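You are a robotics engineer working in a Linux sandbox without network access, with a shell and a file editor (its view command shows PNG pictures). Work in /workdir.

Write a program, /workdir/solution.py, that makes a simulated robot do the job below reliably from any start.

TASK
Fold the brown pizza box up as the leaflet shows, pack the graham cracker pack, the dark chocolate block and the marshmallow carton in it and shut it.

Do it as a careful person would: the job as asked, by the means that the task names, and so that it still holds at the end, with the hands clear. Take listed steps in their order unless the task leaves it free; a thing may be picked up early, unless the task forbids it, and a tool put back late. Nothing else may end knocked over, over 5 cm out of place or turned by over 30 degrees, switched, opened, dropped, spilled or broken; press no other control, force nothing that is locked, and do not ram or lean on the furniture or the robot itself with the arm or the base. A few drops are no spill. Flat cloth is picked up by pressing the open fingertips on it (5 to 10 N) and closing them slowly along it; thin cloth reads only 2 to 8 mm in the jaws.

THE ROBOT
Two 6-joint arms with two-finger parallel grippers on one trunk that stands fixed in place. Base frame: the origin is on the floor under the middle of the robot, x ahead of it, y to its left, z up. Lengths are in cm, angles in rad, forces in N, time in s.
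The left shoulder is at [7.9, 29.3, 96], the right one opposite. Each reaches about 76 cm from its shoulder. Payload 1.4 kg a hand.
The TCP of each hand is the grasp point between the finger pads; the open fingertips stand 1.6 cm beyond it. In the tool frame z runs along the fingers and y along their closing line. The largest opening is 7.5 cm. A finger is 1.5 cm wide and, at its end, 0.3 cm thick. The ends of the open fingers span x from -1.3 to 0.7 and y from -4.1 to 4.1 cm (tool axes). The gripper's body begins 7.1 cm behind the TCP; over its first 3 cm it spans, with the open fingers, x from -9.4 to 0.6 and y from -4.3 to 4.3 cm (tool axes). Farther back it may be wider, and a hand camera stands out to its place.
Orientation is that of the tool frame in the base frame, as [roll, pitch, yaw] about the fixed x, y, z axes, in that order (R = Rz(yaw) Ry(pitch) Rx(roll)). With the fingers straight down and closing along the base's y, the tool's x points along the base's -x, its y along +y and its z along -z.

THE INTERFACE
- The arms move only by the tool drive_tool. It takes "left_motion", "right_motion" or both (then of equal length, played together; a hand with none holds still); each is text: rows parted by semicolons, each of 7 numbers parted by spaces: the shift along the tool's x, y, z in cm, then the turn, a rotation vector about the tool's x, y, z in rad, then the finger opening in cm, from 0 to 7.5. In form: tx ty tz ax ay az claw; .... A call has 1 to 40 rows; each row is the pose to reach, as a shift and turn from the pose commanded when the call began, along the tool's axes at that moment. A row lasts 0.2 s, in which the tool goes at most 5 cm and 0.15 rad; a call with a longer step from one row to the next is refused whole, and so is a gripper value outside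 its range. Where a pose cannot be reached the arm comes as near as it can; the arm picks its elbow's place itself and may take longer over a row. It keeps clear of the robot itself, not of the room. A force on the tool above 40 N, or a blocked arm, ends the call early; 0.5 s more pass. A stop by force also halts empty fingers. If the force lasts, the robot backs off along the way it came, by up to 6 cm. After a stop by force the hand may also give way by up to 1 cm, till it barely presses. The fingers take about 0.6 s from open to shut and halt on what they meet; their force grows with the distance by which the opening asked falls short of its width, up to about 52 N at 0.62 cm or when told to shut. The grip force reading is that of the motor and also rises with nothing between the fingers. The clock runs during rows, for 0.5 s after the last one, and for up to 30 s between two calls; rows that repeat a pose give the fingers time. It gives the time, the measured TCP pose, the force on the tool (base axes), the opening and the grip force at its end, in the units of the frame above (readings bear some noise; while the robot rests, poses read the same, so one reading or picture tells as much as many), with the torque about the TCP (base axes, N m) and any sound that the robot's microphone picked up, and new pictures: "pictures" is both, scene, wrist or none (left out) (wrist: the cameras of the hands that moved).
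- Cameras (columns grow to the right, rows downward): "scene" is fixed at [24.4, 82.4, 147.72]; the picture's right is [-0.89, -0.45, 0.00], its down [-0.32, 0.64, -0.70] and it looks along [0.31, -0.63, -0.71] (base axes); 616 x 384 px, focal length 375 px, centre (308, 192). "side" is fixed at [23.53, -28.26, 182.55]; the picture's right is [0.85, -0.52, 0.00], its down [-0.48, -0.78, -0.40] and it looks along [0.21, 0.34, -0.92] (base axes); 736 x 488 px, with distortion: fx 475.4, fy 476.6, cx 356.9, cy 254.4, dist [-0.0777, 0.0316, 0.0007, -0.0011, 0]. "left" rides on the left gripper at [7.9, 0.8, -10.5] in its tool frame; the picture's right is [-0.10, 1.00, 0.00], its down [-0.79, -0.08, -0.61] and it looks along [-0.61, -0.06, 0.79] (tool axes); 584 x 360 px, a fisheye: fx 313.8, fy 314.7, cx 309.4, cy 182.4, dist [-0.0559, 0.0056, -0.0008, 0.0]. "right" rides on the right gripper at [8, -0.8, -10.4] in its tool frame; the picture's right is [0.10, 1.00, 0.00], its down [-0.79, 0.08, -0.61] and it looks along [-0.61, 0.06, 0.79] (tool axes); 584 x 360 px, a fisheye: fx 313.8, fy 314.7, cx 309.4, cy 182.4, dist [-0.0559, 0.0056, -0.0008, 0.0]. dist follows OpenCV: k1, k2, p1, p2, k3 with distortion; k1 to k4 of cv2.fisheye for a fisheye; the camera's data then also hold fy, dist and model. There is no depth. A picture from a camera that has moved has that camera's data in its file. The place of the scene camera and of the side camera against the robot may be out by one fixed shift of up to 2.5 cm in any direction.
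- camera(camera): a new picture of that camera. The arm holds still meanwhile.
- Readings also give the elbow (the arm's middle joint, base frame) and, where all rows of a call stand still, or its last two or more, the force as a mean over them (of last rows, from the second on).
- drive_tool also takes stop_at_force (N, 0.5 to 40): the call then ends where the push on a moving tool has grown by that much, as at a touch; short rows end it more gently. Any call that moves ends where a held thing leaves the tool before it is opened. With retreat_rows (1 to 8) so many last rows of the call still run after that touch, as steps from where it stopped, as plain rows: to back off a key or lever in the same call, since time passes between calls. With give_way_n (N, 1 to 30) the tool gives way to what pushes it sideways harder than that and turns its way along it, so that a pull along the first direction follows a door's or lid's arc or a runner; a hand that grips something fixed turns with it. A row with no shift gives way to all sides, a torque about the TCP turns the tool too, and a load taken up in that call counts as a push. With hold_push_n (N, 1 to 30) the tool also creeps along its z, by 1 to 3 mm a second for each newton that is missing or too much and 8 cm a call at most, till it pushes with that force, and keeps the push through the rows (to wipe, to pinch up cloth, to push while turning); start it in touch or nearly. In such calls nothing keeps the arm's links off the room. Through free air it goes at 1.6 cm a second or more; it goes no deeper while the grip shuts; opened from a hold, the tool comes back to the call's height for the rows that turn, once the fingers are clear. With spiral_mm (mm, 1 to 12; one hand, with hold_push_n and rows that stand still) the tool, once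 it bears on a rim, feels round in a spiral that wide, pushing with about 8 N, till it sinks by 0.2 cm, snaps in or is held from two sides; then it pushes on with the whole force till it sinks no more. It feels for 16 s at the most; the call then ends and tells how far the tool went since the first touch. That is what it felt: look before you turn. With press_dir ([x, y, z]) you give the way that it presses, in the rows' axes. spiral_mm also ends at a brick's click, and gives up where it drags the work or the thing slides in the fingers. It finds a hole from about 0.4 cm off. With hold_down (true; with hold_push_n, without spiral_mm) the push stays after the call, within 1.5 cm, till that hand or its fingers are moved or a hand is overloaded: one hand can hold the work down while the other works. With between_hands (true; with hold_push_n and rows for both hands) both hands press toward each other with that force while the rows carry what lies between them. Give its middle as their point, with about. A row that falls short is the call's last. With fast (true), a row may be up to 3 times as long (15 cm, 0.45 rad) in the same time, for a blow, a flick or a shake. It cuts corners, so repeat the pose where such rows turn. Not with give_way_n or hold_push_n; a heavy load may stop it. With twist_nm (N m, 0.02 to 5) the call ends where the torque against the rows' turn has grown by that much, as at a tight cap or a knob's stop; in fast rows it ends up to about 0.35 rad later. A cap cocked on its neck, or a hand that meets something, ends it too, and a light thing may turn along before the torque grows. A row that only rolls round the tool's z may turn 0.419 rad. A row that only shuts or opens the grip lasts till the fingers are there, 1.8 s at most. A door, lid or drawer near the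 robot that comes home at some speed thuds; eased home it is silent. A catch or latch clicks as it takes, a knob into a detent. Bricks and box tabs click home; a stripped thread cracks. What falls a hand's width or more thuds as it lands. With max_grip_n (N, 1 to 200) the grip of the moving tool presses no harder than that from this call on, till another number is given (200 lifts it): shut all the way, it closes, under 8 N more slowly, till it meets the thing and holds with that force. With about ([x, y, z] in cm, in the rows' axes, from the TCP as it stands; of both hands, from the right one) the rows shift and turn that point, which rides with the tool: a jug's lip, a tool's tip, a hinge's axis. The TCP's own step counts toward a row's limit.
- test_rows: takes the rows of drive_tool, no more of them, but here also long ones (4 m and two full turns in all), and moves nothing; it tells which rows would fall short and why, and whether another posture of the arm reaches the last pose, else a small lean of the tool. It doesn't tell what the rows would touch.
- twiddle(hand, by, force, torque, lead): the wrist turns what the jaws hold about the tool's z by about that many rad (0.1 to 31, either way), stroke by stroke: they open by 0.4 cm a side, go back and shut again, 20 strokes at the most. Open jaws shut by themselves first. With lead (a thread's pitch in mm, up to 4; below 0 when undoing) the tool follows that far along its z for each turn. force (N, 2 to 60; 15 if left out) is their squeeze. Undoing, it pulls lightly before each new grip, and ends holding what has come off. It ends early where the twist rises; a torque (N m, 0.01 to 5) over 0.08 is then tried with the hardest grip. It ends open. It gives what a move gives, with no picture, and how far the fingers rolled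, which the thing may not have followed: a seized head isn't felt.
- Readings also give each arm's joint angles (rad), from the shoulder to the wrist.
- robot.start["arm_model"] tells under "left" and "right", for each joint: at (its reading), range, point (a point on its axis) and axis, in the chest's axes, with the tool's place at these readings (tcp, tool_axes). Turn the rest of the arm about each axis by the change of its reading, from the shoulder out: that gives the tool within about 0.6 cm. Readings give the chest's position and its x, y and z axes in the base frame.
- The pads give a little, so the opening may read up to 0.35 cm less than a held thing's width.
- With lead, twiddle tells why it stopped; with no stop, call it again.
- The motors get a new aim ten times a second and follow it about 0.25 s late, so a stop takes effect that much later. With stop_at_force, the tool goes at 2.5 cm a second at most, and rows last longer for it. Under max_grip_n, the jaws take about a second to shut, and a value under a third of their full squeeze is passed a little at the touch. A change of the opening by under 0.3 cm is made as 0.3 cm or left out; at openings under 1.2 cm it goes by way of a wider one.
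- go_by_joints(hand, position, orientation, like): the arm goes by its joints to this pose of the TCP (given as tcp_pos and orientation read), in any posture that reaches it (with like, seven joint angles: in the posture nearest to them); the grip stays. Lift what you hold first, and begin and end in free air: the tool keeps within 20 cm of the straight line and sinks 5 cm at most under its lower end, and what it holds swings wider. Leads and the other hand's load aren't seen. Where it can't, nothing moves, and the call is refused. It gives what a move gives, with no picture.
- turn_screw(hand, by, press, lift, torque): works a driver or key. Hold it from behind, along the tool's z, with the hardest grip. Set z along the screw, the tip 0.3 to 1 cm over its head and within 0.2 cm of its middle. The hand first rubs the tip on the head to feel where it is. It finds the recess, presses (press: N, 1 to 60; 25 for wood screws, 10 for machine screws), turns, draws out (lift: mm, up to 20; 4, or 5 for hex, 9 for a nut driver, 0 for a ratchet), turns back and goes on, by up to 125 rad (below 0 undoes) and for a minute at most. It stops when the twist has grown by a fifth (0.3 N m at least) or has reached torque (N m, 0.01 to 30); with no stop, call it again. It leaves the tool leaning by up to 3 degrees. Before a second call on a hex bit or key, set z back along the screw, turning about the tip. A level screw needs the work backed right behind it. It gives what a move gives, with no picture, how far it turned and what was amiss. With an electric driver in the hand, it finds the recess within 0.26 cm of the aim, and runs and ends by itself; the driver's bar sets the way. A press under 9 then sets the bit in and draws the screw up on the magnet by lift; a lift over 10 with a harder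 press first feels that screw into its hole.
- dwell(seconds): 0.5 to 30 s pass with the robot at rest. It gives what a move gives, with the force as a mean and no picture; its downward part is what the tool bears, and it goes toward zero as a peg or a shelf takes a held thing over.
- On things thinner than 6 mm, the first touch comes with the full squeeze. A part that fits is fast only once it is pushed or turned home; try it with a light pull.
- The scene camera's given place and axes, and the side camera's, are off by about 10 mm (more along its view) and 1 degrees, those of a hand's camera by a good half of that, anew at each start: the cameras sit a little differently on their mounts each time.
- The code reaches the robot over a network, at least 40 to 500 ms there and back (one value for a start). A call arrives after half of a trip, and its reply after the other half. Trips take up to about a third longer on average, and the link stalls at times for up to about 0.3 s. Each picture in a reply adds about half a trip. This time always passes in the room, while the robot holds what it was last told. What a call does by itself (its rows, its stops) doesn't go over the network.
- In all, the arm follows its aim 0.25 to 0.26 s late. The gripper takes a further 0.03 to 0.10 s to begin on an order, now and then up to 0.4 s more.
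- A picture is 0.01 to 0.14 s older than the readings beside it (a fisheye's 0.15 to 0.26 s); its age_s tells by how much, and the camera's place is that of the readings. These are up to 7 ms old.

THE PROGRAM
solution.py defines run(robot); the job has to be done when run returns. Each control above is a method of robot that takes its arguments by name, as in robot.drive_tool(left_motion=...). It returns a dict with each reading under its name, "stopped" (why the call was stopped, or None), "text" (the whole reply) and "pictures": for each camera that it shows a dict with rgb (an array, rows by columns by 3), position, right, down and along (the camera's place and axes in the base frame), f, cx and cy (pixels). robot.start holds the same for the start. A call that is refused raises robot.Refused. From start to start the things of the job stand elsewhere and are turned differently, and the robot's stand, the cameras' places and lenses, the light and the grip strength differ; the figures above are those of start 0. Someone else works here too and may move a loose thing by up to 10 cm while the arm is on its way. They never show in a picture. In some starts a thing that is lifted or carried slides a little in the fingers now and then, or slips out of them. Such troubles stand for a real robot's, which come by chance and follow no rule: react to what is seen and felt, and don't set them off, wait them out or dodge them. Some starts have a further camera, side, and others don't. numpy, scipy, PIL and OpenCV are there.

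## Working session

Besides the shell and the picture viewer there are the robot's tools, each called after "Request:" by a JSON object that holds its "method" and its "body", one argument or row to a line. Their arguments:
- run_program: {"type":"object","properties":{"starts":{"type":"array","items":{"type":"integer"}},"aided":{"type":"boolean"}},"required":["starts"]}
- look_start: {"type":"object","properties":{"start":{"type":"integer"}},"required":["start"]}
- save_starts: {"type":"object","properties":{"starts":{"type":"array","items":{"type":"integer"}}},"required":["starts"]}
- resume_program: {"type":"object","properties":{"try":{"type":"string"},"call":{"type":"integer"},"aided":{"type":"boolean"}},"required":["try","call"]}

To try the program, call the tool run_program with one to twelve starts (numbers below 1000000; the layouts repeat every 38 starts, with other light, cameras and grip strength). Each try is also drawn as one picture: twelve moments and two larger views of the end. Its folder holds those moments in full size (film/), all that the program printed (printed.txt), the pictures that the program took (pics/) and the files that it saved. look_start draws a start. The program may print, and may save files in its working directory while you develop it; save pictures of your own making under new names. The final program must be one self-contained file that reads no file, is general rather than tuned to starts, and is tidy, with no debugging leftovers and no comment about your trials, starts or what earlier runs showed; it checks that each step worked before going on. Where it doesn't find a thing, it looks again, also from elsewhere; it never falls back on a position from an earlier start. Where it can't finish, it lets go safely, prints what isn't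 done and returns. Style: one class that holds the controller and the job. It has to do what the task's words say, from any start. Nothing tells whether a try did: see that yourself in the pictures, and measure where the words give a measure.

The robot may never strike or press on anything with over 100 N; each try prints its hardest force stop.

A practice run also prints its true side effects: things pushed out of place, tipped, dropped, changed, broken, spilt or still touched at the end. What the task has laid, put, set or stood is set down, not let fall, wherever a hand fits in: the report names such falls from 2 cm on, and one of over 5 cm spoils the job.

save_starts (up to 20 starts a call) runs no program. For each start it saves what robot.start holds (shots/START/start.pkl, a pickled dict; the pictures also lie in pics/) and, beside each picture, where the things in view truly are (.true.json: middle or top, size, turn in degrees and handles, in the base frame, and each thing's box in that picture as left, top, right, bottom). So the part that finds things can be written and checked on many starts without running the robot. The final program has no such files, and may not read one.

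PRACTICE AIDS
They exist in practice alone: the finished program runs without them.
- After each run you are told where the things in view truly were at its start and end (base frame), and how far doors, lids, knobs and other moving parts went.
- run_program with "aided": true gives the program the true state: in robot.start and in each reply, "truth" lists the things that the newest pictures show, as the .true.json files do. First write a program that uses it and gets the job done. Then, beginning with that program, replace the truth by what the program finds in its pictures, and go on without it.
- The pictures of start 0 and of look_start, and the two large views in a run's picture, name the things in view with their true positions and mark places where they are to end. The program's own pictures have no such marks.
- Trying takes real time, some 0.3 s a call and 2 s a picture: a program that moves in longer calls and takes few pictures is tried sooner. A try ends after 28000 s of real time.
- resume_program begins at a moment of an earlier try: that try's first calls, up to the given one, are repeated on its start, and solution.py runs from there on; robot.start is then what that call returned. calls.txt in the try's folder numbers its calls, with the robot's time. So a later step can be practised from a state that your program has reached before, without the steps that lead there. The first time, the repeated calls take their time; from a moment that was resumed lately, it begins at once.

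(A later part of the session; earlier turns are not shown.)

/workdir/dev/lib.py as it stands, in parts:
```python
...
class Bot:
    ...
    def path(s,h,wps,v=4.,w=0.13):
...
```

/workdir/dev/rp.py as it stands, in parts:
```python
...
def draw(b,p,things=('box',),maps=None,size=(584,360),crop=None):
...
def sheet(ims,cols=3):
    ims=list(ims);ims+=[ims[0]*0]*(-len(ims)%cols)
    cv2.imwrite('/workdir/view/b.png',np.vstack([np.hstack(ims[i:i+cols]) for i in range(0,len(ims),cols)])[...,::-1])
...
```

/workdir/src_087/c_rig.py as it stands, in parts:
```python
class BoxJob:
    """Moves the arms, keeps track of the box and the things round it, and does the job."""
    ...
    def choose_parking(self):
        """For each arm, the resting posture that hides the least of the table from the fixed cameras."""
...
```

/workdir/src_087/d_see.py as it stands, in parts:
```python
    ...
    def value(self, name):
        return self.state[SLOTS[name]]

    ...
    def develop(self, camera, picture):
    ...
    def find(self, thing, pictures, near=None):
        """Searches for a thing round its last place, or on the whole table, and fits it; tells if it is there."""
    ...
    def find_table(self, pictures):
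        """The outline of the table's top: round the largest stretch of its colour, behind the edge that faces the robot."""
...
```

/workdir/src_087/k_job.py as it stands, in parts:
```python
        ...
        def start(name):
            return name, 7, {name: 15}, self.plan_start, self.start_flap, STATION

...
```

```bash
cd /workdir; cat src/d_see.py
```

```text
    # ------------------------------------------------------------ seeing

    def value(self, name):
        return self.state[SLOTS[name]]

    def assume(self, name, value=None, doubt=0.):
        """Sets an unknown, or keeps its value, and forgets how well it was known."""
        slots = SLOTS[name]
        if value is not None:
            self.state[slots] = value
        self.spread[slots], self.spread[:, slots] = 0, 0
        self.spread[slots, slots] = np.square(doubt)

    def estimates(self):
        return self.state.copy(), self.spread.copy()

    def plates(self, thing):
        """R and t of each plate of a thing, in the room."""
        x, y, yaw = self.value(thing)
        if thing == 'box':
            R, t = map(np.array, zip(*panel_frames(self.folds).values()))
        elif thing == 'leaflet':
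            R, t = turn(0, LEAFLET_SLOPE)[None], -LEAFLET_HALF[1] * Y[None]
        else:
            R, t = np.eye(3)[None], (PLATES[thing][1] + CARD * (thing in self.packed)) * Z[None]
        return turn(2, yaw) @ R, t @ turn(2, yaw).T + (x, y, self.table)

    def picture(self, camera):
        self.cameras[camera] = self.develop(camera, self.call('camera', camera=camera)['pictures'][camera])
        return self.cameras[camera]

    def overview(self):
        """New pictures of the fixed cameras, with the arms out of their way."""
        self.park(*HANDS)
        return [self.picture(camera) for camera in self.fixed]

    def develop(self, camera, picture):
        picture = {**picture, **colour_maps(picture['rgb']), 'name': camera, 'pose': pose_of(picture)}
        if camera in HANDS:
            (offset, mount), (position, axes) = self.mounts[camera], picture['pose']
            picture['joints'] = self.bent(camera, inverse(camera, position - axes @ mount.T @ offset, axes @ mount.T))
        border = np.linspace(self.top, np.roll(self.top, -1, 0), 20, axis=1).reshape(-1, 2)
        border = self.project(picture, np.c_[border, np.full(len(border), self.table)]).astype(np.int32)
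        picture['box'] *= cv2.fillPoly(np.uint8(picture['table']), [border], 1)
        return picture

    def camera_pose(self, picture):
        name, errors, shake = picture['name'], self.value(picture['name']), self.value('shake')
        if name in HANDS:
            (p, R, *_), (Rm, tm), (offset, mount) = chain(name, picture['joints'] + errors[:6]), self.mounting(name), self.mounts[name]
            position, axes = Rm @ (p + R @ (offset + errors[12:15])) + tm, Rm @ R @ rotation(errors[15:]) @ mount
        else:
            position, axes = picture['pose'][0] + errors[:3], picture['pose'][1] @ rotation(errors[3:])
        return position + shake[:3], axes @ rotation(shake[3:])

    def project(self, picture, points):
        position, axes = self.camera_pose(picture)
        return pixels(picture, (points - position) @ axes)

    def over_table(self, picture, points):
        """Which points a camera sees against the table's top."""
        eye = self.camera_pose(picture)[0]
        return outside(self.top, eye + (points - eye) * (self.table - eye[2]) / np.minimum(points[:, 2:] - eye[2], -.1)) < -1

    def silhouette(self, picture, thing):
        """Points of a thing's outline in a picture: their plates' numbers, places on these, in the room, and the way out."""
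        (outlines, half), (plate, local, out), (R, t) = PLATES[thing], RIMS[thing], self.plates(thing)
        eye, out, normal = self.camera_pose(picture)[0], apply(R[plate], out), R[plate, :, 2]
        rays = apply(R[plate], local) + t[plate] - eye
        side = np.sign((rays * normal).sum(1) * (rays * out).sum(1))[:, None]
        local, rays = local - side * half * Z, rays - side * half * normal
        away = unit(np.cross(np.cross(normal, out), rays))
        away *= np.sign((away * (out - side * normal)).sum(1))[:, None]
        free = sample(np.ones(picture['table'].shape, bool), self.project(picture, eye + rays))
        for outline, Rp, tp in zip(outlines, R, t):
            start, way = (eye - tp) @ Rp, (rays + .55 * away) @ Rp
            for face in (-half, half):
                free &= outside(outline, start + (face - start[2]) / (way[:, 2:] + 1e-9) * way) > .05
        return plate[free], local[free], eye + rays[free], away[free]

    def shadow(self, picture, thing):
        """The pixels that a thing covers, and its rims' points in the picture and in the room."""
        (R, t), (plate, local, _) = self.plates(thing), RIMS[thing]
        points = apply(R[plate], local) + t[plate]
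        uv, mask = self.project(picture, points), np.zeros(picture['table'].shape, np.uint8)
        for outline in np.split(np.rint(8 * uv).astype(np.int32), np.flatnonzero(np.diff(plate)) + 1):
            cv2.fillPoly(mask, [outline], 1, shift=3)
        return mask, uv, points

    def slopes(self, function, slots):
        """The derivatives of a function of the estimates."""
        first, columns = function(), []
        for slot in slots:
            self.state[slot] += 1e-4
            columns.append((function() - first) / 1e-4)
            self.state[slot] -= 1e-4
        return np.stack(columns, -1)

    def correct(self, before, slots, slopes, misses, noise, scale):
        """A robust Kalman step from the earlier estimates, with misses measured at the present ones."""
        (state, spread), known = before, np.isfinite(misses)
        slopes, left = slopes[known], misses[known]
        misses = left + slopes @ (self.state - state)[slots]
        for loosening in (9, 3, 1, 1):
            weighted = slopes.T / (noise ** 2 * (1 + (left / scale / loosening) ** 2))
            gain = spread[:, slots] @ np.linalg.inv(np.eye(len(slots)) + weighted @ slopes @ spread[np.ix_(slots, slots)])
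            step = gain @ weighted @ misses
            left = misses - slopes @ step[slots]
        spread = spread - gain @ weighted @ slopes @ spread[slots]
        self.state, self.spread = state + step, (spread + spread.T) / 2

    def fit(self, picture, thing, shake=1):
        """Brings the estimates in line with a thing's outline; gives the number of points that agree, below zero if it is not there."""
        self.assume('shake', 0, np.multiply(UNKNOWNS['shake'], shake if thing == 'box' else 2))
        before = self.estimates()
        slots = np.concatenate([SLOTS[name] for name in ('shake', thing, *((picture['name'], 'table', *PANELS) if thing == 'box' else ()))])
        slots, widest = slots[self.spread[slots, slots] > 0], None
        while widest is None or widest > 3:
            plate, local, points, away = self.silhouette(picture, thing)
            if len(plate) < 6:
                self.state, self.spread = before
                return 0
            uv = self.project(picture, points)
            along = unit(self.project(picture, points + .01 * np.cross(away, unit(points - self.camera_pose(picture)[0]))) - uv)
            normals = along[:, ::-1] * [1, -1]
            normals *= np.sign((normals * (self.project(picture, points + .01 * away) - uv)).sum(1))[:, None]

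            def outward():
                R, t = self.plates(thing)
                return (self.project(picture, apply(R[plate], local) + t[plate]) * normals).sum(1)

            slopes = self.slopes(outward, slots)
            widths = np.clip(3 * np.sqrt((slopes @ before[1][np.ix_(slots, slots)] * slopes).sum(1)), 3, 60)
            widest = max(widths.max(), 6) if widest is None else max(widest / 2, 3)
            misses = find_edges(picture, thing, uv, normals, np.minimum(widths + 2, widest))
            self.correct(before, slots, slopes, misses, max(1, widest / 6) * np.sqrt(1 + len(plate) / 60), max(1, widest / 5))
        mask, margin = self.shadow(picture, thing)[0], (4 + .25 * picture['f'] / length(points - self.camera_pose(picture)[0]))[:, None] * normals
        missing = sample((picture[thing] < 0) & (cv2.erode(mask, np.ones((5, 5))) > 0), uv - margin)
        spilling = sample((picture[thing] > 0) & (mask == 0) & (picture['smooth'][..., 1] > 45), uv + margin) & self.over_table(picture, points)
        agree, deny = (np.abs(misses) < 2).sum(), (missing | spilling & (thing != 'leaflet')).sum()
        if agree < 6 or deny > .4 * agree:
            self.state, self.spread = before
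            return -deny if deny > 8 else 0
        self.assume('shake', 0)
        return agree

    def fit_fingers(self, hand, pictures):
        """The open fingertips, which stay dark while the ground behind them changes, tell how a hand's camera is mounted."""
        image, half = np.quantile([picture['smooth'].max(-1) for picture in pictures], .7, axis=0), 3.9
        slots, (offset, mount) = SLOTS[hand][12:], self.mounts[hand]

        def corners():
            errors = self.value(hand)
            return pixels(pictures[0], (np.array([(.7, -half, 1.6), (.7, half, 1.6)]) - offset - errors[12:15]) @ rotation(errors[15:]) @ mount)

        misses = np.array([find_fingertip(image, uv) - uv for uv in corners()]).ravel()
        slopes = self.slopes(corners, slots).reshape(4, -1)
        expected = 4 * np.eye(4) + slopes @ self.spread[np.ix_(slots, slots)] @ slopes.T
        if misses @ np.linalg.solve(expected, misses) < 20:
            self.correct((self.state, self.spread), slots, slopes, misses, 1.5, np.sqrt(np.diag(expected)))

    def search(self, thing, pictures, poses, step):
        """Puts a thing at the one of many poses at which its colour best fills its outline, on bare table; gives the score."""
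        origin, yaw, scores = np.r_[self.value(thing)[:2], 0], self.value(thing)[2], np.zeros(len(poses))
        (plate, local, out), (R, t) = RIMS[thing], self.plates(thing)
        for picture in pictures:
            if thing == 'box' and max(self.folds.values()) > 5:
                points, away = self.silhouette(picture, thing)[2:]
            else:
                free = np.all([outside(outline, local + out) > .3 for outline in PLATES[thing][0]], 0)
                points, away = (apply(R[plate], local) + t[plate])[free], apply(R[plate], out)[free]
            every, evidence = max(1, len(points) // 30), cv2.blur(picture[thing], (3, 3))
            for offset, weight in ((-.8 * step, 1), (1.4 * step, -1)):
                marks = (points + offset * away - origin)[::every] @ turn(2, yaw)
                for part in np.array_split(np.arange(len(poses)), len(poses) // 5000 + 1):
                    moved = marks @ np.swapaxes(turn(2, poses[part, 2]), 1, 2) + (poses[part] * [1, 1, 0])[:, None]
                    scores[part] += weight * sample(evidence, self.project(picture, moved)).sum(1) / max(len(marks), 30) / 2
        self.assume(thing, poses[scores.argmax()], (step, step, .1))
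        return scores.max()

    def coverage(self, pictures):
        """The area of card in the pictures that the box covers, less the table that it would hide, and the edges that its rims meet."""
        total = 0
        for picture in pictures:
            mask, uv, points = self.shadow(picture, 'box')
            total += cv2.mean(picture['box'], mask)[0] * cv2.countNonZero(mask) * (1.2 * (picture['pose'][0][2] - self.table) / picture['f']) ** 2
            total += (sample(picture['edges'], uv) - .4) @ np.clip(2 * (points[:, 2] - self.table - 1.5), 0, 2)
        return total

    def align(self, pictures, names):
        """Climbs to the place, and the angles of these creases, at which the box covers its card best; gives the coverage, less a toll for straying."""
        units, best, guess = np.eye(len(self.state)), self.coverage(pictures), self.state
        bends = {name: 8 * units[SLOTS[name][0]] for name in names if width_of(name) > 1}
        bends = [*bends.values(), *(bends[a] - bends[b] for a, b in combinations(bends, 2) if {a, b} <= set(FRONT) or {a, b} <= set(LID))]
        for steps, margin in (((2,), 2), ((.75, 1.5, 2.25, 3), 4), ((1,), 1), ((.75, 1.5), 3), ((.4,), .4)):
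            last = -np.inf
            while best > last:
                last = best
                for way in bends + list(units[SLOTS['box']] * np.c_[[1, 1, .05]]) * (len(steps) == 1):
                    first = self.state
                    for step in np.outer(steps, (1, -1)).ravel():
                        kept, self.state = self.state, first + step * way
                        covered = self.coverage(pictures) - np.square((self.state - guess) / 12).sum()
                        best, self.state = (covered, self.state) if covered > best + margin else (best, kept)
        return best

    def find(self, thing, pictures, near=None):
        """Searches for a thing round its last place, or on the whole table, and fits it; tells if it is there."""
        before, step = self.estimates(), 1 if thing in SNACKS or near else 2
        if near:
            poses = self.value(thing) + np.transpose(grid(*[np.arange(-near, near + .1)] * 2, np.radians(np.arange(-42, 43, 6))))
        else:
            yaws = np.arange(0, 180, 10) if thing in SNACKS else np.arange(-180, 180, 6)
            spots = np.transpose(grid(np.arange(14, 95, step), np.arange(-60, 60, step)))
            seen = [sample(cv2.dilate(picture[thing], np.ones((5, 5))), self.project(picture, np.c_[spots, np.full(len(spots), self.table + 1)])) > 0 for picture in pictures]
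            spots = spots[np.any(seen, 0)]
            poses = np.c_[np.repeat(spots, len(yaws), 0), np.tile(np.radians(yaws), len(spots))]
        if len(poses) and self.search(thing, pictures, poses, step) > .5 and self.confirm(thing, pictures):
            return True
        self.state, self.spread = before
        return False

    def confirm(self, thing, pictures):
        """Fits a thing in each picture; tells if enough of its outline agrees."""
        counts = np.array([self.fit(picture, thing) for picture in pictures])
        return counts.clip(0).sum() > max(12, -2 * counts.clip(None, 0).sum())

    def find_table(self, pictures):
        """The outline of the table's top: round the largest stretch of its colour, behind the edge that faces the robot."""
        xs, ys = np.arange(17., 110), np.arange(-70., 70)
        cells = np.transpose(grid(xs, ys, self.table))
        bare = np.any([sample(picture['table'], self.project(picture, cells)) for picture in pictures], 0)
        bare = cv2.morphologyEx(bare.reshape(len(xs), -1).astype(np.uint8), cv2.MORPH_OPEN, np.ones((3, 3)))
        _, labels, stats, _ = cv2.connectedComponentsWithStats(bare)
        if stats[1:, 4].max(initial=0) < 500:
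            raise RuntimeError('the table is not to be seen')
        bare = np.isin(labels, np.flatnonzero(stats[1:, 4] > stats[1:, 4].max() / 6) + 1)
        bare[:int(np.quantile(bare.argmax(0)[bare.any(0) & (ys < ys[bare.any(0)][0] + 70)], .3))] = False
        corners = cells[bare.ravel(), :2]
        self.top = corners[ConvexHull(corners).vertices]

    def viewpoints(self, hand, target, distances=(26, 42), count=500):
        """Free postures in which a hand's camera sees a point of the room just over the fingers."""
        lean, toward, camera, distance = self.chance.uniform((0, 0, 0, distances[0]), (50, 360, 360, distances[1]), (count, 4)).T
        R, (offset, mount) = leaning(lean, toward, camera), self.mounts[hand]
        p = target - apply(R, offset + distance[:, None] * (mount[:, 2] - .25 * mount[:, 1]))
        q = inverse(hand, p, R) - self.value(hand)[:6]
        q = q[(slack(q) > .2) & (p[:, 2] > self.table + 11) & ((p[:, 0] < 48) | ('leaflet' in self.found))]
        return q[self.room(self.balls(hand, q, 7.5)) > 3.5]

    def view_from(self, hand, ranked):
        """Takes a picture from the first of these postures that the arm gets to; gives a list with it, or an empty one."""
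        self.park(OTHER[hand])
        for q in ranked[:4]:
            with suppress(RuntimeError):
                self.travel(hand, q, self.gap[hand])
                return [self.picture(hand)]
        return []

    def lookouts(self, hand, names):
        """Postures from which a hand's camera tells most about the box's place and these creases, the best first."""
        (R, t), moved = self.plates('box'), []
        for slot, step in [*zip(SLOTS['box'], (.3, .3, .02)), *((SLOTS[name], 5) for name in names)]:
            self.state[slot] += step
            moved.append(self.plates('box'))
            self.state[slot] -= step
        middles = [R[k] @ np.r_[PANELS[name][3].mean(0), 0] + t[k] for k, name in enumerate(PANELS) if name in ('base', 'back wall', *names)]

        def worth(q):
            picture = {**self.cameras[hand], 'joints': q}
            plate, local, points, away = self.silhouette(picture, 'box')
            u, v = (self.project(picture, points) - (picture['cx'], picture['cy'])).T
            scale = (self.over_table(picture, points) & (v < .8 * np.abs(u) - 50)) / length(points - self.camera_pose(picture)[0])
            return sum(np.log(1e-4 + np.square(((apply(Rm[plate], local) + tm[plate] - points) * away).sum(1) * scale).sum()) for Rm, tm in moved)

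        return sorted(self.viewpoints(hand, np.mean(middles, 0))[:50], key=lambda q: .3 * length(q - self.joints(hand)) - worth(q))

    def seek(self, thing, pictures):
        """Finds a thing in these pictures, or else by looking over the table with the hands' cameras."""
        self.found.discard(thing)
        spots = [(x, y, self.table) for y in (-20, 10, 40, -45) for x in (55, 35)]
        while not (self.value(thing).any() and self.find(thing, pictures, 12) or self.find(thing, pictures)):
            if not spots:
                raise RuntimeError(f'the {thing} is not to be found')
            spot = spots.pop(0)
            hand = HANDS[spot[1] < 0]
            pictures = self.view_from(hand, self.viewpoints(hand, spot, (36, 48)))
        self.found |= {thing} - {'box'}

    def tour(self, hand):
        """Pictures of the flat blank from unlike postures of an arm."""
        pictures, seen, (origin, Rb) = [], [self.joints(hand)], self.box_frame()
        self.gap[hand] = 7.5
        for along in (4, 14, -6, 20, 0, -12, 12, 4):
            postures = self.viewpoints(hand, origin + along * Rb[:, 1], (26, 36) if pictures else (38, 44))
            novelty = length((postures[:, None] - seen) * [2, 2, 2, 2, 2, .7]).min(1) * bool(pictures)
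            pictures += self.view_from(hand, postures[np.argsort(.3 * length(postures - seen[-1]) - novelty)])
            seen.append(self.joints(hand))
        return pictures

    def calibrate(self, hand, pictures):
        """Learns how an arm and its camera differ from their readings, first roughly; tells if the pictures agree."""
        before = self.estimates()
        for shake in (8, 3, 1):
            rough, (self.state, self.spread) = self.value(hand), (before[0].copy(), before[1].copy())
            self.assume(hand, rough, ARM_ERRORS)
            self.fit_fingers(hand, pictures)
            agreeing = [self.fit(picture, 'box', shake) > 20 for picture in pictures]
        return np.mean(agreeing) > .7

    def survey(self):
        """Finds the table and all that lies on it, and calibrates the arms and cameras on the blank."""
        self.choose_parking()
        self.find_table(self.cameras.values())
        pictures = self.overview()
        self.seek('box', pictures)
        with suppress(RuntimeError):
            self.seek('leaflet', pictures)
        for hand in HANDS:
            if not self.calibrate(hand, self.tour(hand)):
                self.assume(hand, 0, ARM_ERRORS)
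                self.seek('box', self.overview())
                if not self.calibrate(hand, self.tour(hand)):
                    raise RuntimeError(f'the {hand} camera does not agree with the others')
        pictures = self.overview()
        self.find_table(pictures)
        for thing in ['box', *self.found, *SNACKS]:
            self.seek(thing, pictures)

    def measure(self, pictures, guesses):
        """Fits the box, with some creases near the one of the guesses that the pictures bear out best; tells if it is there."""
        place, results = self.box, []
        for guess in guesses:
            self.assume('box', place, (.5, .5, .03))
            for name in PANELS.keys() - self.locked.keys():
                self.assume(name, guess.get(name), 4 if name in guess else 2 * (self.folds[name] != 0))
            results.append((self.align(pictures, guess) - 4 * len(results), self.estimates()))
        self.state, self.spread = max(results, key=lambda result: result[0])[1]
        return self.confirm('box', pictures)

    def observe(self, guesses=({},)):
        """Finds the box again, from all sides, and measures the creases that have been worked on; checks on the snacks too."""
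        guesses = [{name: guess[name] for name in guess if name not in self.locked} for guess in guesses]
        for name, angle in guesses[0].items():
            self.assume(name, angle)
        before, pictures = self.estimates(), self.overview()
        overview = list(pictures)
        for attempt in range(3):
            if not self.measure(pictures, guesses) and attempt:
                self.seek('box', pictures)
            place = self.box
            for hand in HANDS:
                pictures += self.view_from(hand, self.lookouts(hand, guesses[0]))
            self.state, self.spread = before[0].copy(), before[1].copy()
            self.assume('box', place)
            if self.measure(pictures, guesses):
                break
            pictures = self.overview()
            guesses = [{**{name: angle for name, angle in self.folds.items() if angle > 5 and name not in self.locked}, **guess} for guess in guesses]
        else:
            raise RuntimeError('the box does not look as it should')
        for name in [name for name in SNACKS if name in self.found - self.packed]:
            self.assume(name, doubt=(.5, .5, .05))
            if sum(self.fit(picture, name) for picture in overview) < 0:
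                self.seek(name, overview)
```

View /workdir/runs/087_start187/film.png

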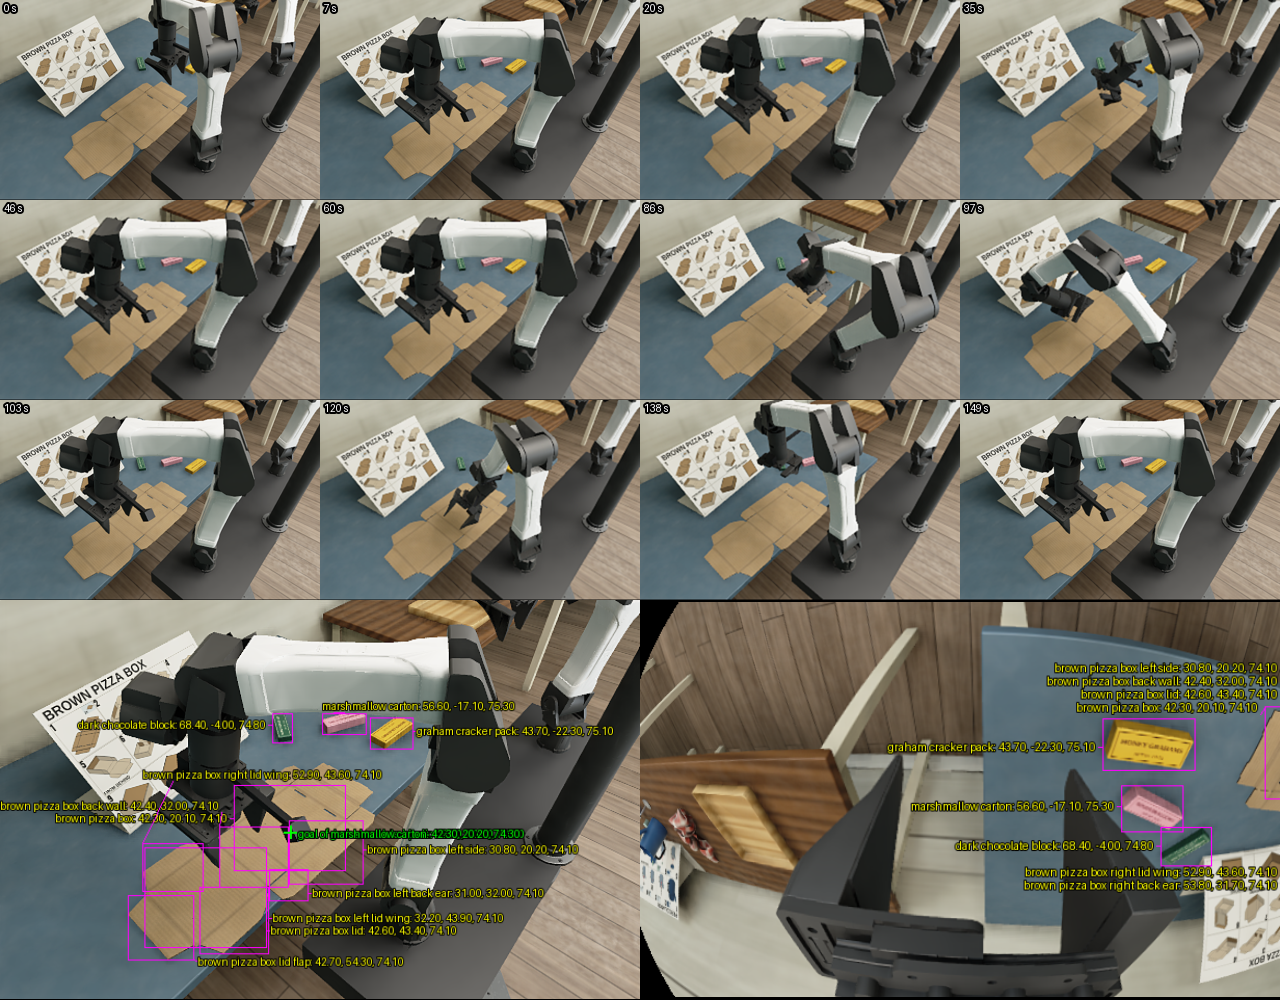

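View /workdir/runs/087_start180/film.png

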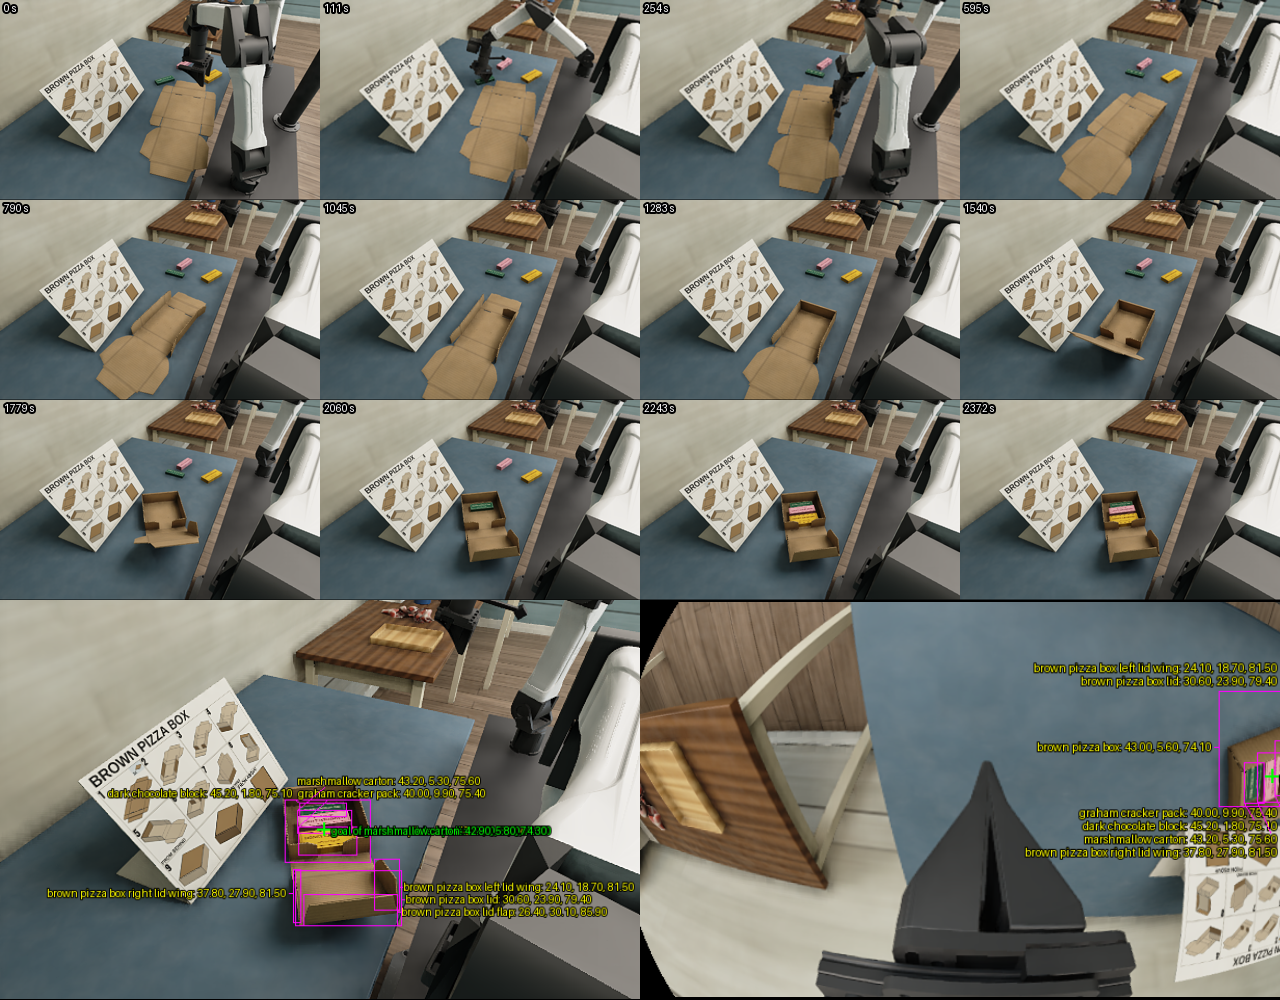

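Request:
{"method": "save_starts", "body": {
  "starts": [187,180]
}}

```text
shots/187: start.pkl, pics/000_scene.true.json, pics/000_right.true.json, pics/000_left.true.json, pics/000_side.true.json
shots/180: start.pkl, pics/000_scene.true.json, pics/000_right.true.json, pics/000_left.true.json, pics/000_side.true.json
```

```bash
cd /workdir; cat dev/rp.py dev/cam.py; cat runs/087_start187/pics/016_left.json; cat src/b_view.py
```

```text
import sys,glob,json,os;sys.path.insert(0,'/workdir/dev')
from aid import *
from cam import start
def pics(b,run,lo,hi):
    d='/workdir/runs/'+run;b.aim={};o=[]
    F=[f for f in sorted(glob.glob(d+'/pics/*.png'),key=lambda f:int(os.path.basename(f).split('_')[0])) if '/000_' not in f]
    L=[l.split() for l in open(d+'/taken.txt')] if os.path.exists(d+'/taken.txt') else [[k+1,f[:-4].split('_')[-1]] for k,f in enumerate(F)]
    for f,l in zip(F[-len(L):],L):
        if lo<=int(l[0])<=hi:
            assert f.endswith(l[1]+'.png')
            p=json.load(open(f[:-3]+'json'));p['rgb']=cv2.imread(f)[...,::-1].copy();p={**b.develop(l[1],p),'nc':int(l[0])}
            if l[2:]: p['joints']=np.array(l[2:],float)
            o.append(p)
    return o
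def restore(run,n):
    b=BoxJob.__new__(BoxJob);b.__dict__.update(pickle.load(open(glob.glob('/workdir/runs/%s/state%d.pkl'%(run,n))[0],'rb')));return b
def draw(b,p,things=('box',),maps=None,size=(584,360),crop=None):
    im=p['rgb'].copy()
    if maps: im=np.where(p[maps][...,None]>0,im,np.where(p[maps][...,None]<0,im*[.5,.5,1.2],im*[.3,.8,.3])).clip(0,255).astype(np.uint8)
    k=1
    if crop:
        u,v=b.project(p,np.r_[b.value(things[0])[:2],b.table]).astype(int);w=int(crop*584/360);im=np.pad(im,((400,400),(400,400),(0,0)))[v+400-crop:v+400+crop,u+400-w:u+400+w];o=np.array([u-w,v-crop])
    else: o=0
    k=np.array(size)/im.shape[1::-1];im=cv2.resize(im,size,interpolation=cv2.INTER_AREA if k[0]<1 else cv2.INTER_CUBIC)
    for t in things:
        for u in b.project(p,b.silhouette(p,t)[2]): cv2.circle(im,tuple(int(x) for x in (u-o+.5)*k),1,(255,0,0),-1)
    cv2.putText(im,'%s %s'%(p.get('nc',''),p['name']),(3,14),0,.5,(255,255,0),1)
    return im
def sheet(ims,cols=3):
    ims=list(ims);ims+=[ims[0]*0]*(-len(ims)%cols)
    cv2.imwrite('/workdir/view/b.png',np.vstack([np.hstack(ims[i:i+cols]) for i in range(0,len(ims),cols)])[...,::-1])
def events(run):
    """(call, step before, true folds) of each observe"""
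    d='/workdir/runs/'+run;o=[];step=''
    inv={v:k for k,v in AB.items()}
    for ln in open(d+'/log.txt'):
        w=ln.split()
        if ' t=' in ln and 'END' not in ln: step=w[1]+' '+w[2]
        if len(w)>1 and w[1]=='seen':
            T=dict.fromkeys(PANELS,0.)
            for x in ln.rsplit('|',1)[1].split()[4:]: k,v=x.split('=');T[[n for n in PANELS if AB[n]==k][0]]=float(v)
            o.append((int(w[0][1:]),step,T))
    return o
import json,pickle,glob,numpy as np,cv2
def project(cam,P):
    P=np.asarray(P,float)-np.asarray(cam['position'])
    x=P@np.asarray(cam['right']);y=P@np.asarray(cam['down']);z=P@np.asarray(cam['along'])
    f=cam['f'];fy=cam.get('fy',f);m=cam.get('model')
    if m=='fisheye':
        r=np.hypot(x,y)+1e-12;t=np.arctan2(r,z);k=cam['dist']
        td=t*(1+k[0]*t**2+k[1]*t**4+k[2]*t**6+k[3]*t**8)
        u=x/r*td;v=y/r*td
    else:
        u=x/z;v=y/z
        if m is not None:
            k1,k2,p1,p2,k3=cam['dist'];r2=u*u+v*v;g=1+k1*r2+k2*r2**2+k3*r2**3
            u,v=u*g+2*p1*u*v+p2*(r2+2*u*u),v*g+p1*(r2+2*v*v)+2*p2*u*v
    return np.stack([cam['cx']+f*u,cam['cy']+fy*v],-1)
def truth(s):
    T={}
    for f in glob.glob(f'/workdir/shots/{s}/pics/*.true.json'):
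        for t in json.load(open(f))['things']: T[t['name']]=t
    return T
def start(s): return pickle.load(open(f'/workdir/shots/{s}/start.pkl','rb'))
def rectify(cam,c,a,xr,yr,res,z=74.3):
    X,Y=np.meshgrid(np.arange(xr[0],xr[1],res),np.arange(yr[0],yr[1],res),indexing='ij')
    P=np.stack([c[0]+np.cos(a)*X-np.sin(a)*Y,c[1]+np.sin(a)*X+np.cos(a)*Y,np.full_like(X,z)],-1)
    uv=project(cam,P).astype(np.float32)
    return cv2.remap(cam['rgb'],uv[...,0],uv[...,1],cv2.INTER_CUBIC)
{"position": [17.31, 15.22, 103.72], "right": [0.2924, 0.9339, 0.206], "down": [0.3399, -0.3028, 0.8904], "along": [0.8938, -0.1903, -0.406], "f": 313.8, "cx": 309.4, "cy": 182.4, "fy": 314.7, "dist": [-0.0559, 0.0056, -0.0008, 0.0], "model": "fisheye", "age_s": 0.198}

# ---------------------------------------------------------------- pictures

LEAFLET_SLOPE, LEAFLET_HALF = 1.1, np.array([21, 9.7, 13.3])
# the flat, convex plates of each thing: outlines and half thickness
PLATES = {'box': ([outline for *_, outline in PANELS.values()], CARD / 2), 'leaflet': ([rectangle(21, 0, 29.7)], .1),
          **{name: ([rectangle(half[0], -half[1], half[1])], half[2]) for name, (half, _) in SNACKS.items()}}
# hues in degrees and least saturation
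COLOURS = {'box': (-8, 16, .25), 'dark chocolate block': (65, 140, .15), 'marshmallow carton': (-75, -14, .15), 'graham cracker pack': (15, 45, .45)}
# the mix of red, green and blue that falls at a thing's edge, but not at a shadow's
TINTS = {'dark chocolate block': (-.9, 1.6, -.7), 'marshmallow carton': (1, -1.2, .3), **dict.fromkeys(('box', 'leaflet', 'graham cracker pack'), (1, 0, -.8))}
# everything that is estimated from pictures, and how well it is known at first
ARM_ERRORS = [.05] * 6 + [1] * 3 + [.02] * 3 + [.7] * 3 + [.02] * 3
UNKNOWNS = {'left': ARM_ERRORS, 'right': ARM_ERRORS, 'scene': [2] * 3 + [.02] * 3, 'side': [2] * 3 + [.02] * 3, 'shake': [.06] * 3 + [.003] * 3, 'table': [3],
            **dict.fromkeys(PLATES, [0] * 3), **dict.fromkeys(PANELS, [0])}
SLOTS = {name: np.arange(end - len(errors), end) for (name, errors), end in zip(UNKNOWNS.items(), np.cumsum([*map(len, UNKNOWNS.values())]))}


def rim_samples(outlines, step=.6):
    """Evenly spaced points round plates: the plate's number, the point and the way out."""
    samples = []
    for number, outline in enumerate(outlines):
        for a, b in zip(outline, np.roll(outline, -1, 0)):
            count, along = int(length(b - a) / step), unit(b - a)
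            samples += [(number, (*(a + t * (b - a)), 0), (along[1], -along[0], 0)) for t in (np.arange(count) + .5) / max(count, 1)]
    return [np.array(column) for column in zip(*samples)]


RIMS = {thing: rim_samples(outlines) for thing, (outlines, _) in PLATES.items()}


def pose_of(picture):
    """A camera's place and axes as its picture tells them."""
    return np.array(picture['position']), Rotation.from_matrix(np.array([picture[axis] for axis in ('right', 'down', 'along')]).T).as_matrix()


def pixels(picture, points):
    """Where points of a camera's frame appear; those behind it land far outside."""
    x, y, z = np.moveaxis(points, -1, 0)
    k, r = picture.get('dist', [0] * 5), np.hypot(x, y) + 1e-9
    angle = np.arctan2(r, z)
    if picture.get('model') == 'fisheye':
        scale = angle * np.polyval([*k[3::-1], 1], angle ** 2) / r
        u, v = x * scale, y * scale
    else:
        u, v = x / r * np.tan(np.minimum(angle, 1)), y / r * np.tan(np.minimum(angle, 1))
        square = u * u + v * v
        scale = np.polyval([k[4], k[1], k[0], 1], square)
        u, v = u * scale + 2 * k[2] * u * v + k[3] * (square + 2 * u * u), v * scale + k[2] * (square + 2 * v * v) + 2 * k[3] * u * v
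    return np.stack([picture['cx'] + picture['f'] * u, picture['cy'] + picture.get('fy', picture['f']) * v], -1)


def sample(image, uv):
    """An image's values at the nearest pixels, zero beyond its border."""
    u, v = np.moveaxis(np.rint(uv).astype(int), -1, 0)
    return image[v.clip(0, image.shape[0] - 1), u.clip(0, image.shape[1] - 1)] * ((u >= 0) & (u < image.shape[1]) & (v >= 0) & (v < image.shape[0]))


def colour_maps(rgb):
    """Sorts a picture's pixels by colour. For each thing: 1 where it has that colour, -1 on what may lie round it, else 0."""
    smooth = cv2.GaussianBlur(rgb.astype(np.float32), (0, 0), .8)
    red, green, blue = np.moveaxis(np.log(smooth + 6), -1, 0)
    red = np.where(smooth[..., 0] > 246, np.maximum(red, green + .58 * np.minimum(green - blue, .4)), red)
    warm, lush, light = red - blue, green - (red + blue) / 2, smooth.mean(-1)
    bluish = (warm < -.06) & (np.abs(lush - .06) < .09) & (light > 45)
    if bluish.mean() > .04:
        warm, lush = warm - np.clip(np.median(warm[bluish]) + .26, -.15, .15), lush - np.median(lush[bluish]) + .06
    table = (warm < -.11) & (np.abs(lush - .055) < .085) & (light > 22)
    hue, saturation = np.degrees(np.arctan2(lush, warm)), np.hypot(lush, warm)
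    maps = {thing: (hue > low) & (hue < high) & (saturation > least) & (light > 18) & ~table for thing, (low, high, least) in COLOURS.items()}
    maps['marshmallow carton'] |= (smooth[..., 0] > 246) & (blue > green - .03)
    maps['leaflet'] = (saturation < .22) & (warm > -.05) & (light > 110)
    card = maps['box'] = maps['box'] & ~maps['graham cracker pack']
    maps = {thing: np.float32(own) - (table | card & (light < 180) if thing in SNACKS else table) for thing, own in maps.items()}
    steps = np.minimum(1, cv2.morphologyEx(np.log(light + 6), cv2.MORPH_GRADIENT, np.ones((3, 3))) / .22)
    return {**maps, 'table': table, 'smooth': smooth, 'edges': steps * cv2.dilate(np.uint8(card), np.ones((3, 3)))}


def find_edges(picture, thing, uv, normals, widths):
    """How far along each normal a thing's colour gives way to the table's; nan where it does not within the width."""
    steps = np.arange(-widths.max() - 5, widths.max() + 5.1, .5)
    spots = (uv[:, None] + steps[:, None] * normals[:, None]).astype(np.float32)
    profiles = cv2.remap(picture['smooth'], spots, None, cv2.INTER_LINEAR)
    own, k = sample(picture[thing], spots), np.arange(10, len(steps) - 10)
    inner = (own[:, k - 5] > 0) | (own[:, k - 8] > 0) if thing in COLOURS else own[:, k - 7] > 0
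    valid = inner & (own[:, k - 7] >= 0) & (own[:, k + 6] < 0) & (own[:, k + 10] < 0) & (np.abs(steps[k]) <= widths[:, None])
    tint = profiles @ np.float32(TINTS[thing])
    fall = (tint[:, k - 2] - tint[:, k + 2]) * valid
    best, rows = fall.argmax(1).clip(1, len(k) - 2), np.arange(len(uv))
    before, peak, after = (fall[rows, best + i] for i in (-1, 0, 1))
    offsets = steps[k][best] + .25 * np.clip((before - after) / np.minimum(before - 2 * peak + after, -1e-6), -1, 1)
    return np.where((peak > 3) & (before > 0) & (after > 0), offsets, np.nan)


def find_fingertip(image, guess, reach=40):
    """The top of the dark finger that rises into a window round a pixel."""
    u, v = np.rint(guess).astype(int)
    window = cv2.resize(image[v - reach:v + reach + 14, u - reach:u + reach], None, fx=4, fy=4, interpolation=cv2.INTER_CUBIC)
    _, dark = cv2.threshold(np.uint8(45 * np.log(window.clip(0, 255) + 20)), 0, 1, cv2.THRESH_OTSU + cv2.THRESH_BINARY_INV)
    count, labels, stats, _ = cv2.connectedComponentsWithStats(dark)
    rising = [k for k in range(1, count) if stats[k, 1] + stats[k, 3] == len(window) and 4 < stats[k, 1] < len(window) - 40]
    if not rising:
        return np.full(2, np.nan)
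    finger = labels == max(rising, key=lambda k: stats[k, 4])
    top = np.argmax(finger.sum(1) >= 8)
    return (np.array([np.flatnonzero(finger[top + 6]).mean(), top]) + .5) / 4 - .5 + [u - reach, v - reach]
```

```bash
cd /workdir; cat > dev/t90.py <<'E'
from rp import *
F=sorted([f for f in glob.glob('/workdir/runs/087_start187/pics/*.png') if '/000_' not in f],key=lambda f:int(os.path.basename(f).split('_')[0]))
class R: start=start(187)
b=BoxJob(R);b.choose_parking();print(b.parked);b.find_table(b.cameras.values());print(b.top)
def load(f):
    p=json.load(open(f[:-3]+'json'));p['rgb']=cv2.imread(f)[...,::-1].copy();p=b.develop(f[:-4].split('_')[-1],p);p['nc']=os.path.basename(f)[:3];return p
P={os.path.basename(f)[:3]:f for f in F}
ov=[load(P['006']),load(P['007'])]
print('box',b.find('box',ov),b.box*[1,1,57.3],b.table)
print('leaflet',b.find('leaflet',ov),b.value('leaflet'))
ims=[draw(b,p,maps='box') for p in ov]+[draw(b,load(P[k]),maps='box') for k in ('010','012','016','019','022','036','039','041','045','048')]
sheet([cv2.resize(i,(438,270)) for i in ims],3)
E
cd dev; python3 t90.py
```

```text
{'left': array([-0.5, -0.1,  1.8,  1.3,  1.6, -0.5]), 'right': array([-0.5, -0.1,  1.8,  1.3,  1.6, -0.5])}
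[[ 17. -70.]
 [109. -70.]
 [109.  57.]
 [106.  68.]
 [105.  69.]
 [ 33.  69.]
 [ 24.  66.]
 [ 17.  13.]]
box True [41.9 18.7 -0.2] 74.53830234160434
leaflet False [0. 0. 0.]
```

View /workdir/view/b.png

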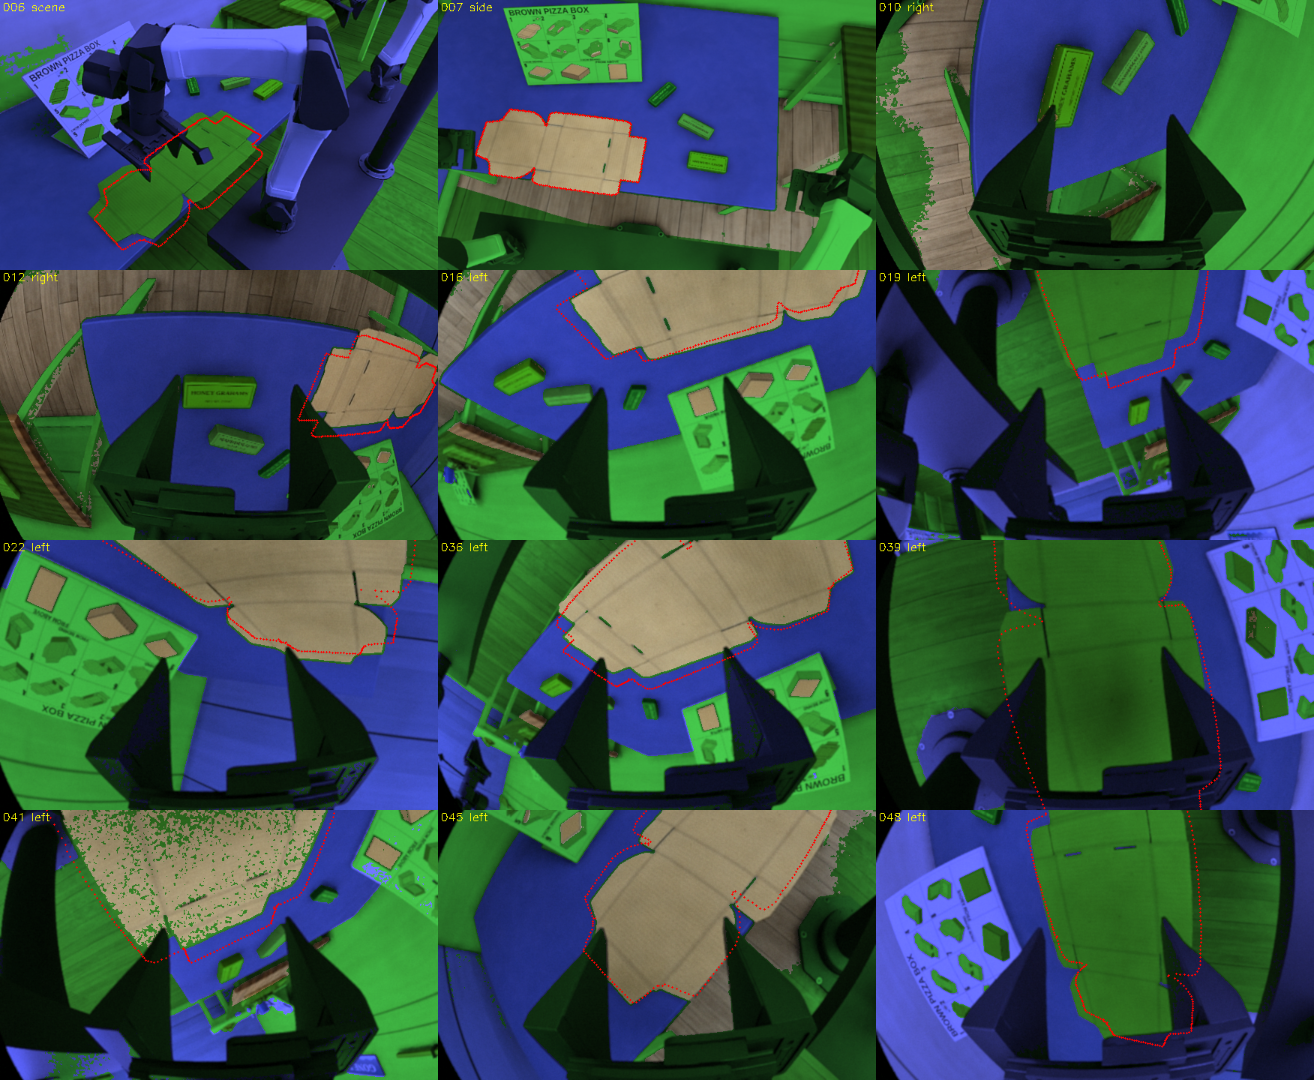

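```bash
cd /workdir; cat > dev/t91.py <<'E'
from rp import *
np.set_printoptions(precision=2)
def wl(rgb):
    smooth = cv2.GaussianBlur(rgb.astype(np.float32), (0, 0), .8)
    red, green, blue = np.moveaxis(np.log(smooth + 6), -1, 0)
    return red - blue, green - (red + blue) / 2, smooth.mean(-1)
for k in ('006_scene','007_side','010_right','016_left','019_left','022_left','036_left','039_left','041_left','048_left'):
    rgb=cv2.imread('/workdir/runs/087_start187/pics/%s.png'%k)[...,::-1]
    w,l,li=wl(rgb);bl=(w < -.06) & (np.abs(l - .06) < .09) & (li > 45)
    card=(w>.3)&(li>110)
    print(k,'%.2f'%bl.mean(),np.quantile(w[bl],[.05,.15,.3,.5,.7,.9]),'lush %.3f'%np.median(l[bl]),'card',np.median(w[card]),np.median(l[card]), np.histogram(w[bl],np.arange(-.7,0,.05))[0]*100//w.size)
E
cd dev; python3 t91.py; cd ..; python3 - <<'P'
import cv2,numpy as np
ims=[cv2.resize(cv2.imread('/workdir/runs/087_start187/pics/%s.png'%k),(438,270)) for k in ('006_scene','007_side','016_left','019_left','039_left','048_left')]
cv2.imwrite('/workdir/view/b.png',np.vstack([np.hstack(ims[:3]),np.hstack(ims[3:])]))
P
```

```text
006_scene 0.43 [-0.42 -0.4  -0.37 -0.11 -0.08 -0.07] lush 0.061 card 0.35416985 0.08713174 [ 0  0  0  0  0  5  8  2  0  0  0  6 18]
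007_side 0.36 [-0.38 -0.36 -0.34 -0.33 -0.31 -0.26] lush 0.074 card 0.38124847 0.08739424 [ 0  0  0  0  0  0  8 18  5  0  0  0  1]
010_right 0.28 [-0.33 -0.31 -0.3  -0.29 -0.28 -0.26] lush 0.062 card 1.1814814 0.4036107 [ 0  0  0  0  0  0  0  9 16  0  0  0  0]
016_left 0.35 [-0.43 -0.41 -0.39 -0.37 -0.22 -0.07] lush 0.063 card 0.35096836 0.084908724 [ 0  0  0  0  0  6 14  2  0  0  0  1  8]
019_left 0.31 [-0.39 -0.38 -0.34 -0.13 -0.1  -0.08] lush 0.036 card 0.331259 0.07854605 [ 0  0  0  0  0  0  7  2  1  1  0  6 10]
022_left 0.46 [-0.41 -0.39 -0.28 -0.26 -0.13 -0.07] lush 0.080 card 0.35657406 0.08946657 [ 0  0  0  0  0  5  4  0 14  5  0  1 12]
036_left 0.36 [-0.44 -0.42 -0.38 -0.27 -0.1  -0.08] lush 0.064 card 0.341187 0.083014965 [ 0  0  0  0  0  6  7  2  2  2  0  2 10]
039_left 0.21 [-0.43 -0.41 -0.38 -0.14 -0.09 -0.07] lush 0.050 card 0.35789824 0.089120865 [0 0 0 0 0 4 4 0 0 0 0 3 7]
041_left 0.24 [-0.39 -0.37 -0.34 -0.24 -0.11 -0.08] lush 0.053 card 0.33854795 0.0803349 [0 0 0 0 0 0 5 3 1 1 0 3 6]
048_left 0.35 [-0.42 -0.39 -0.22 -0.1  -0.08 -0.07] lush 0.034 card 0.34400845 0.08319187 [ 0  0  0  0  0  4  5  0  0  0  0  5 18]
```

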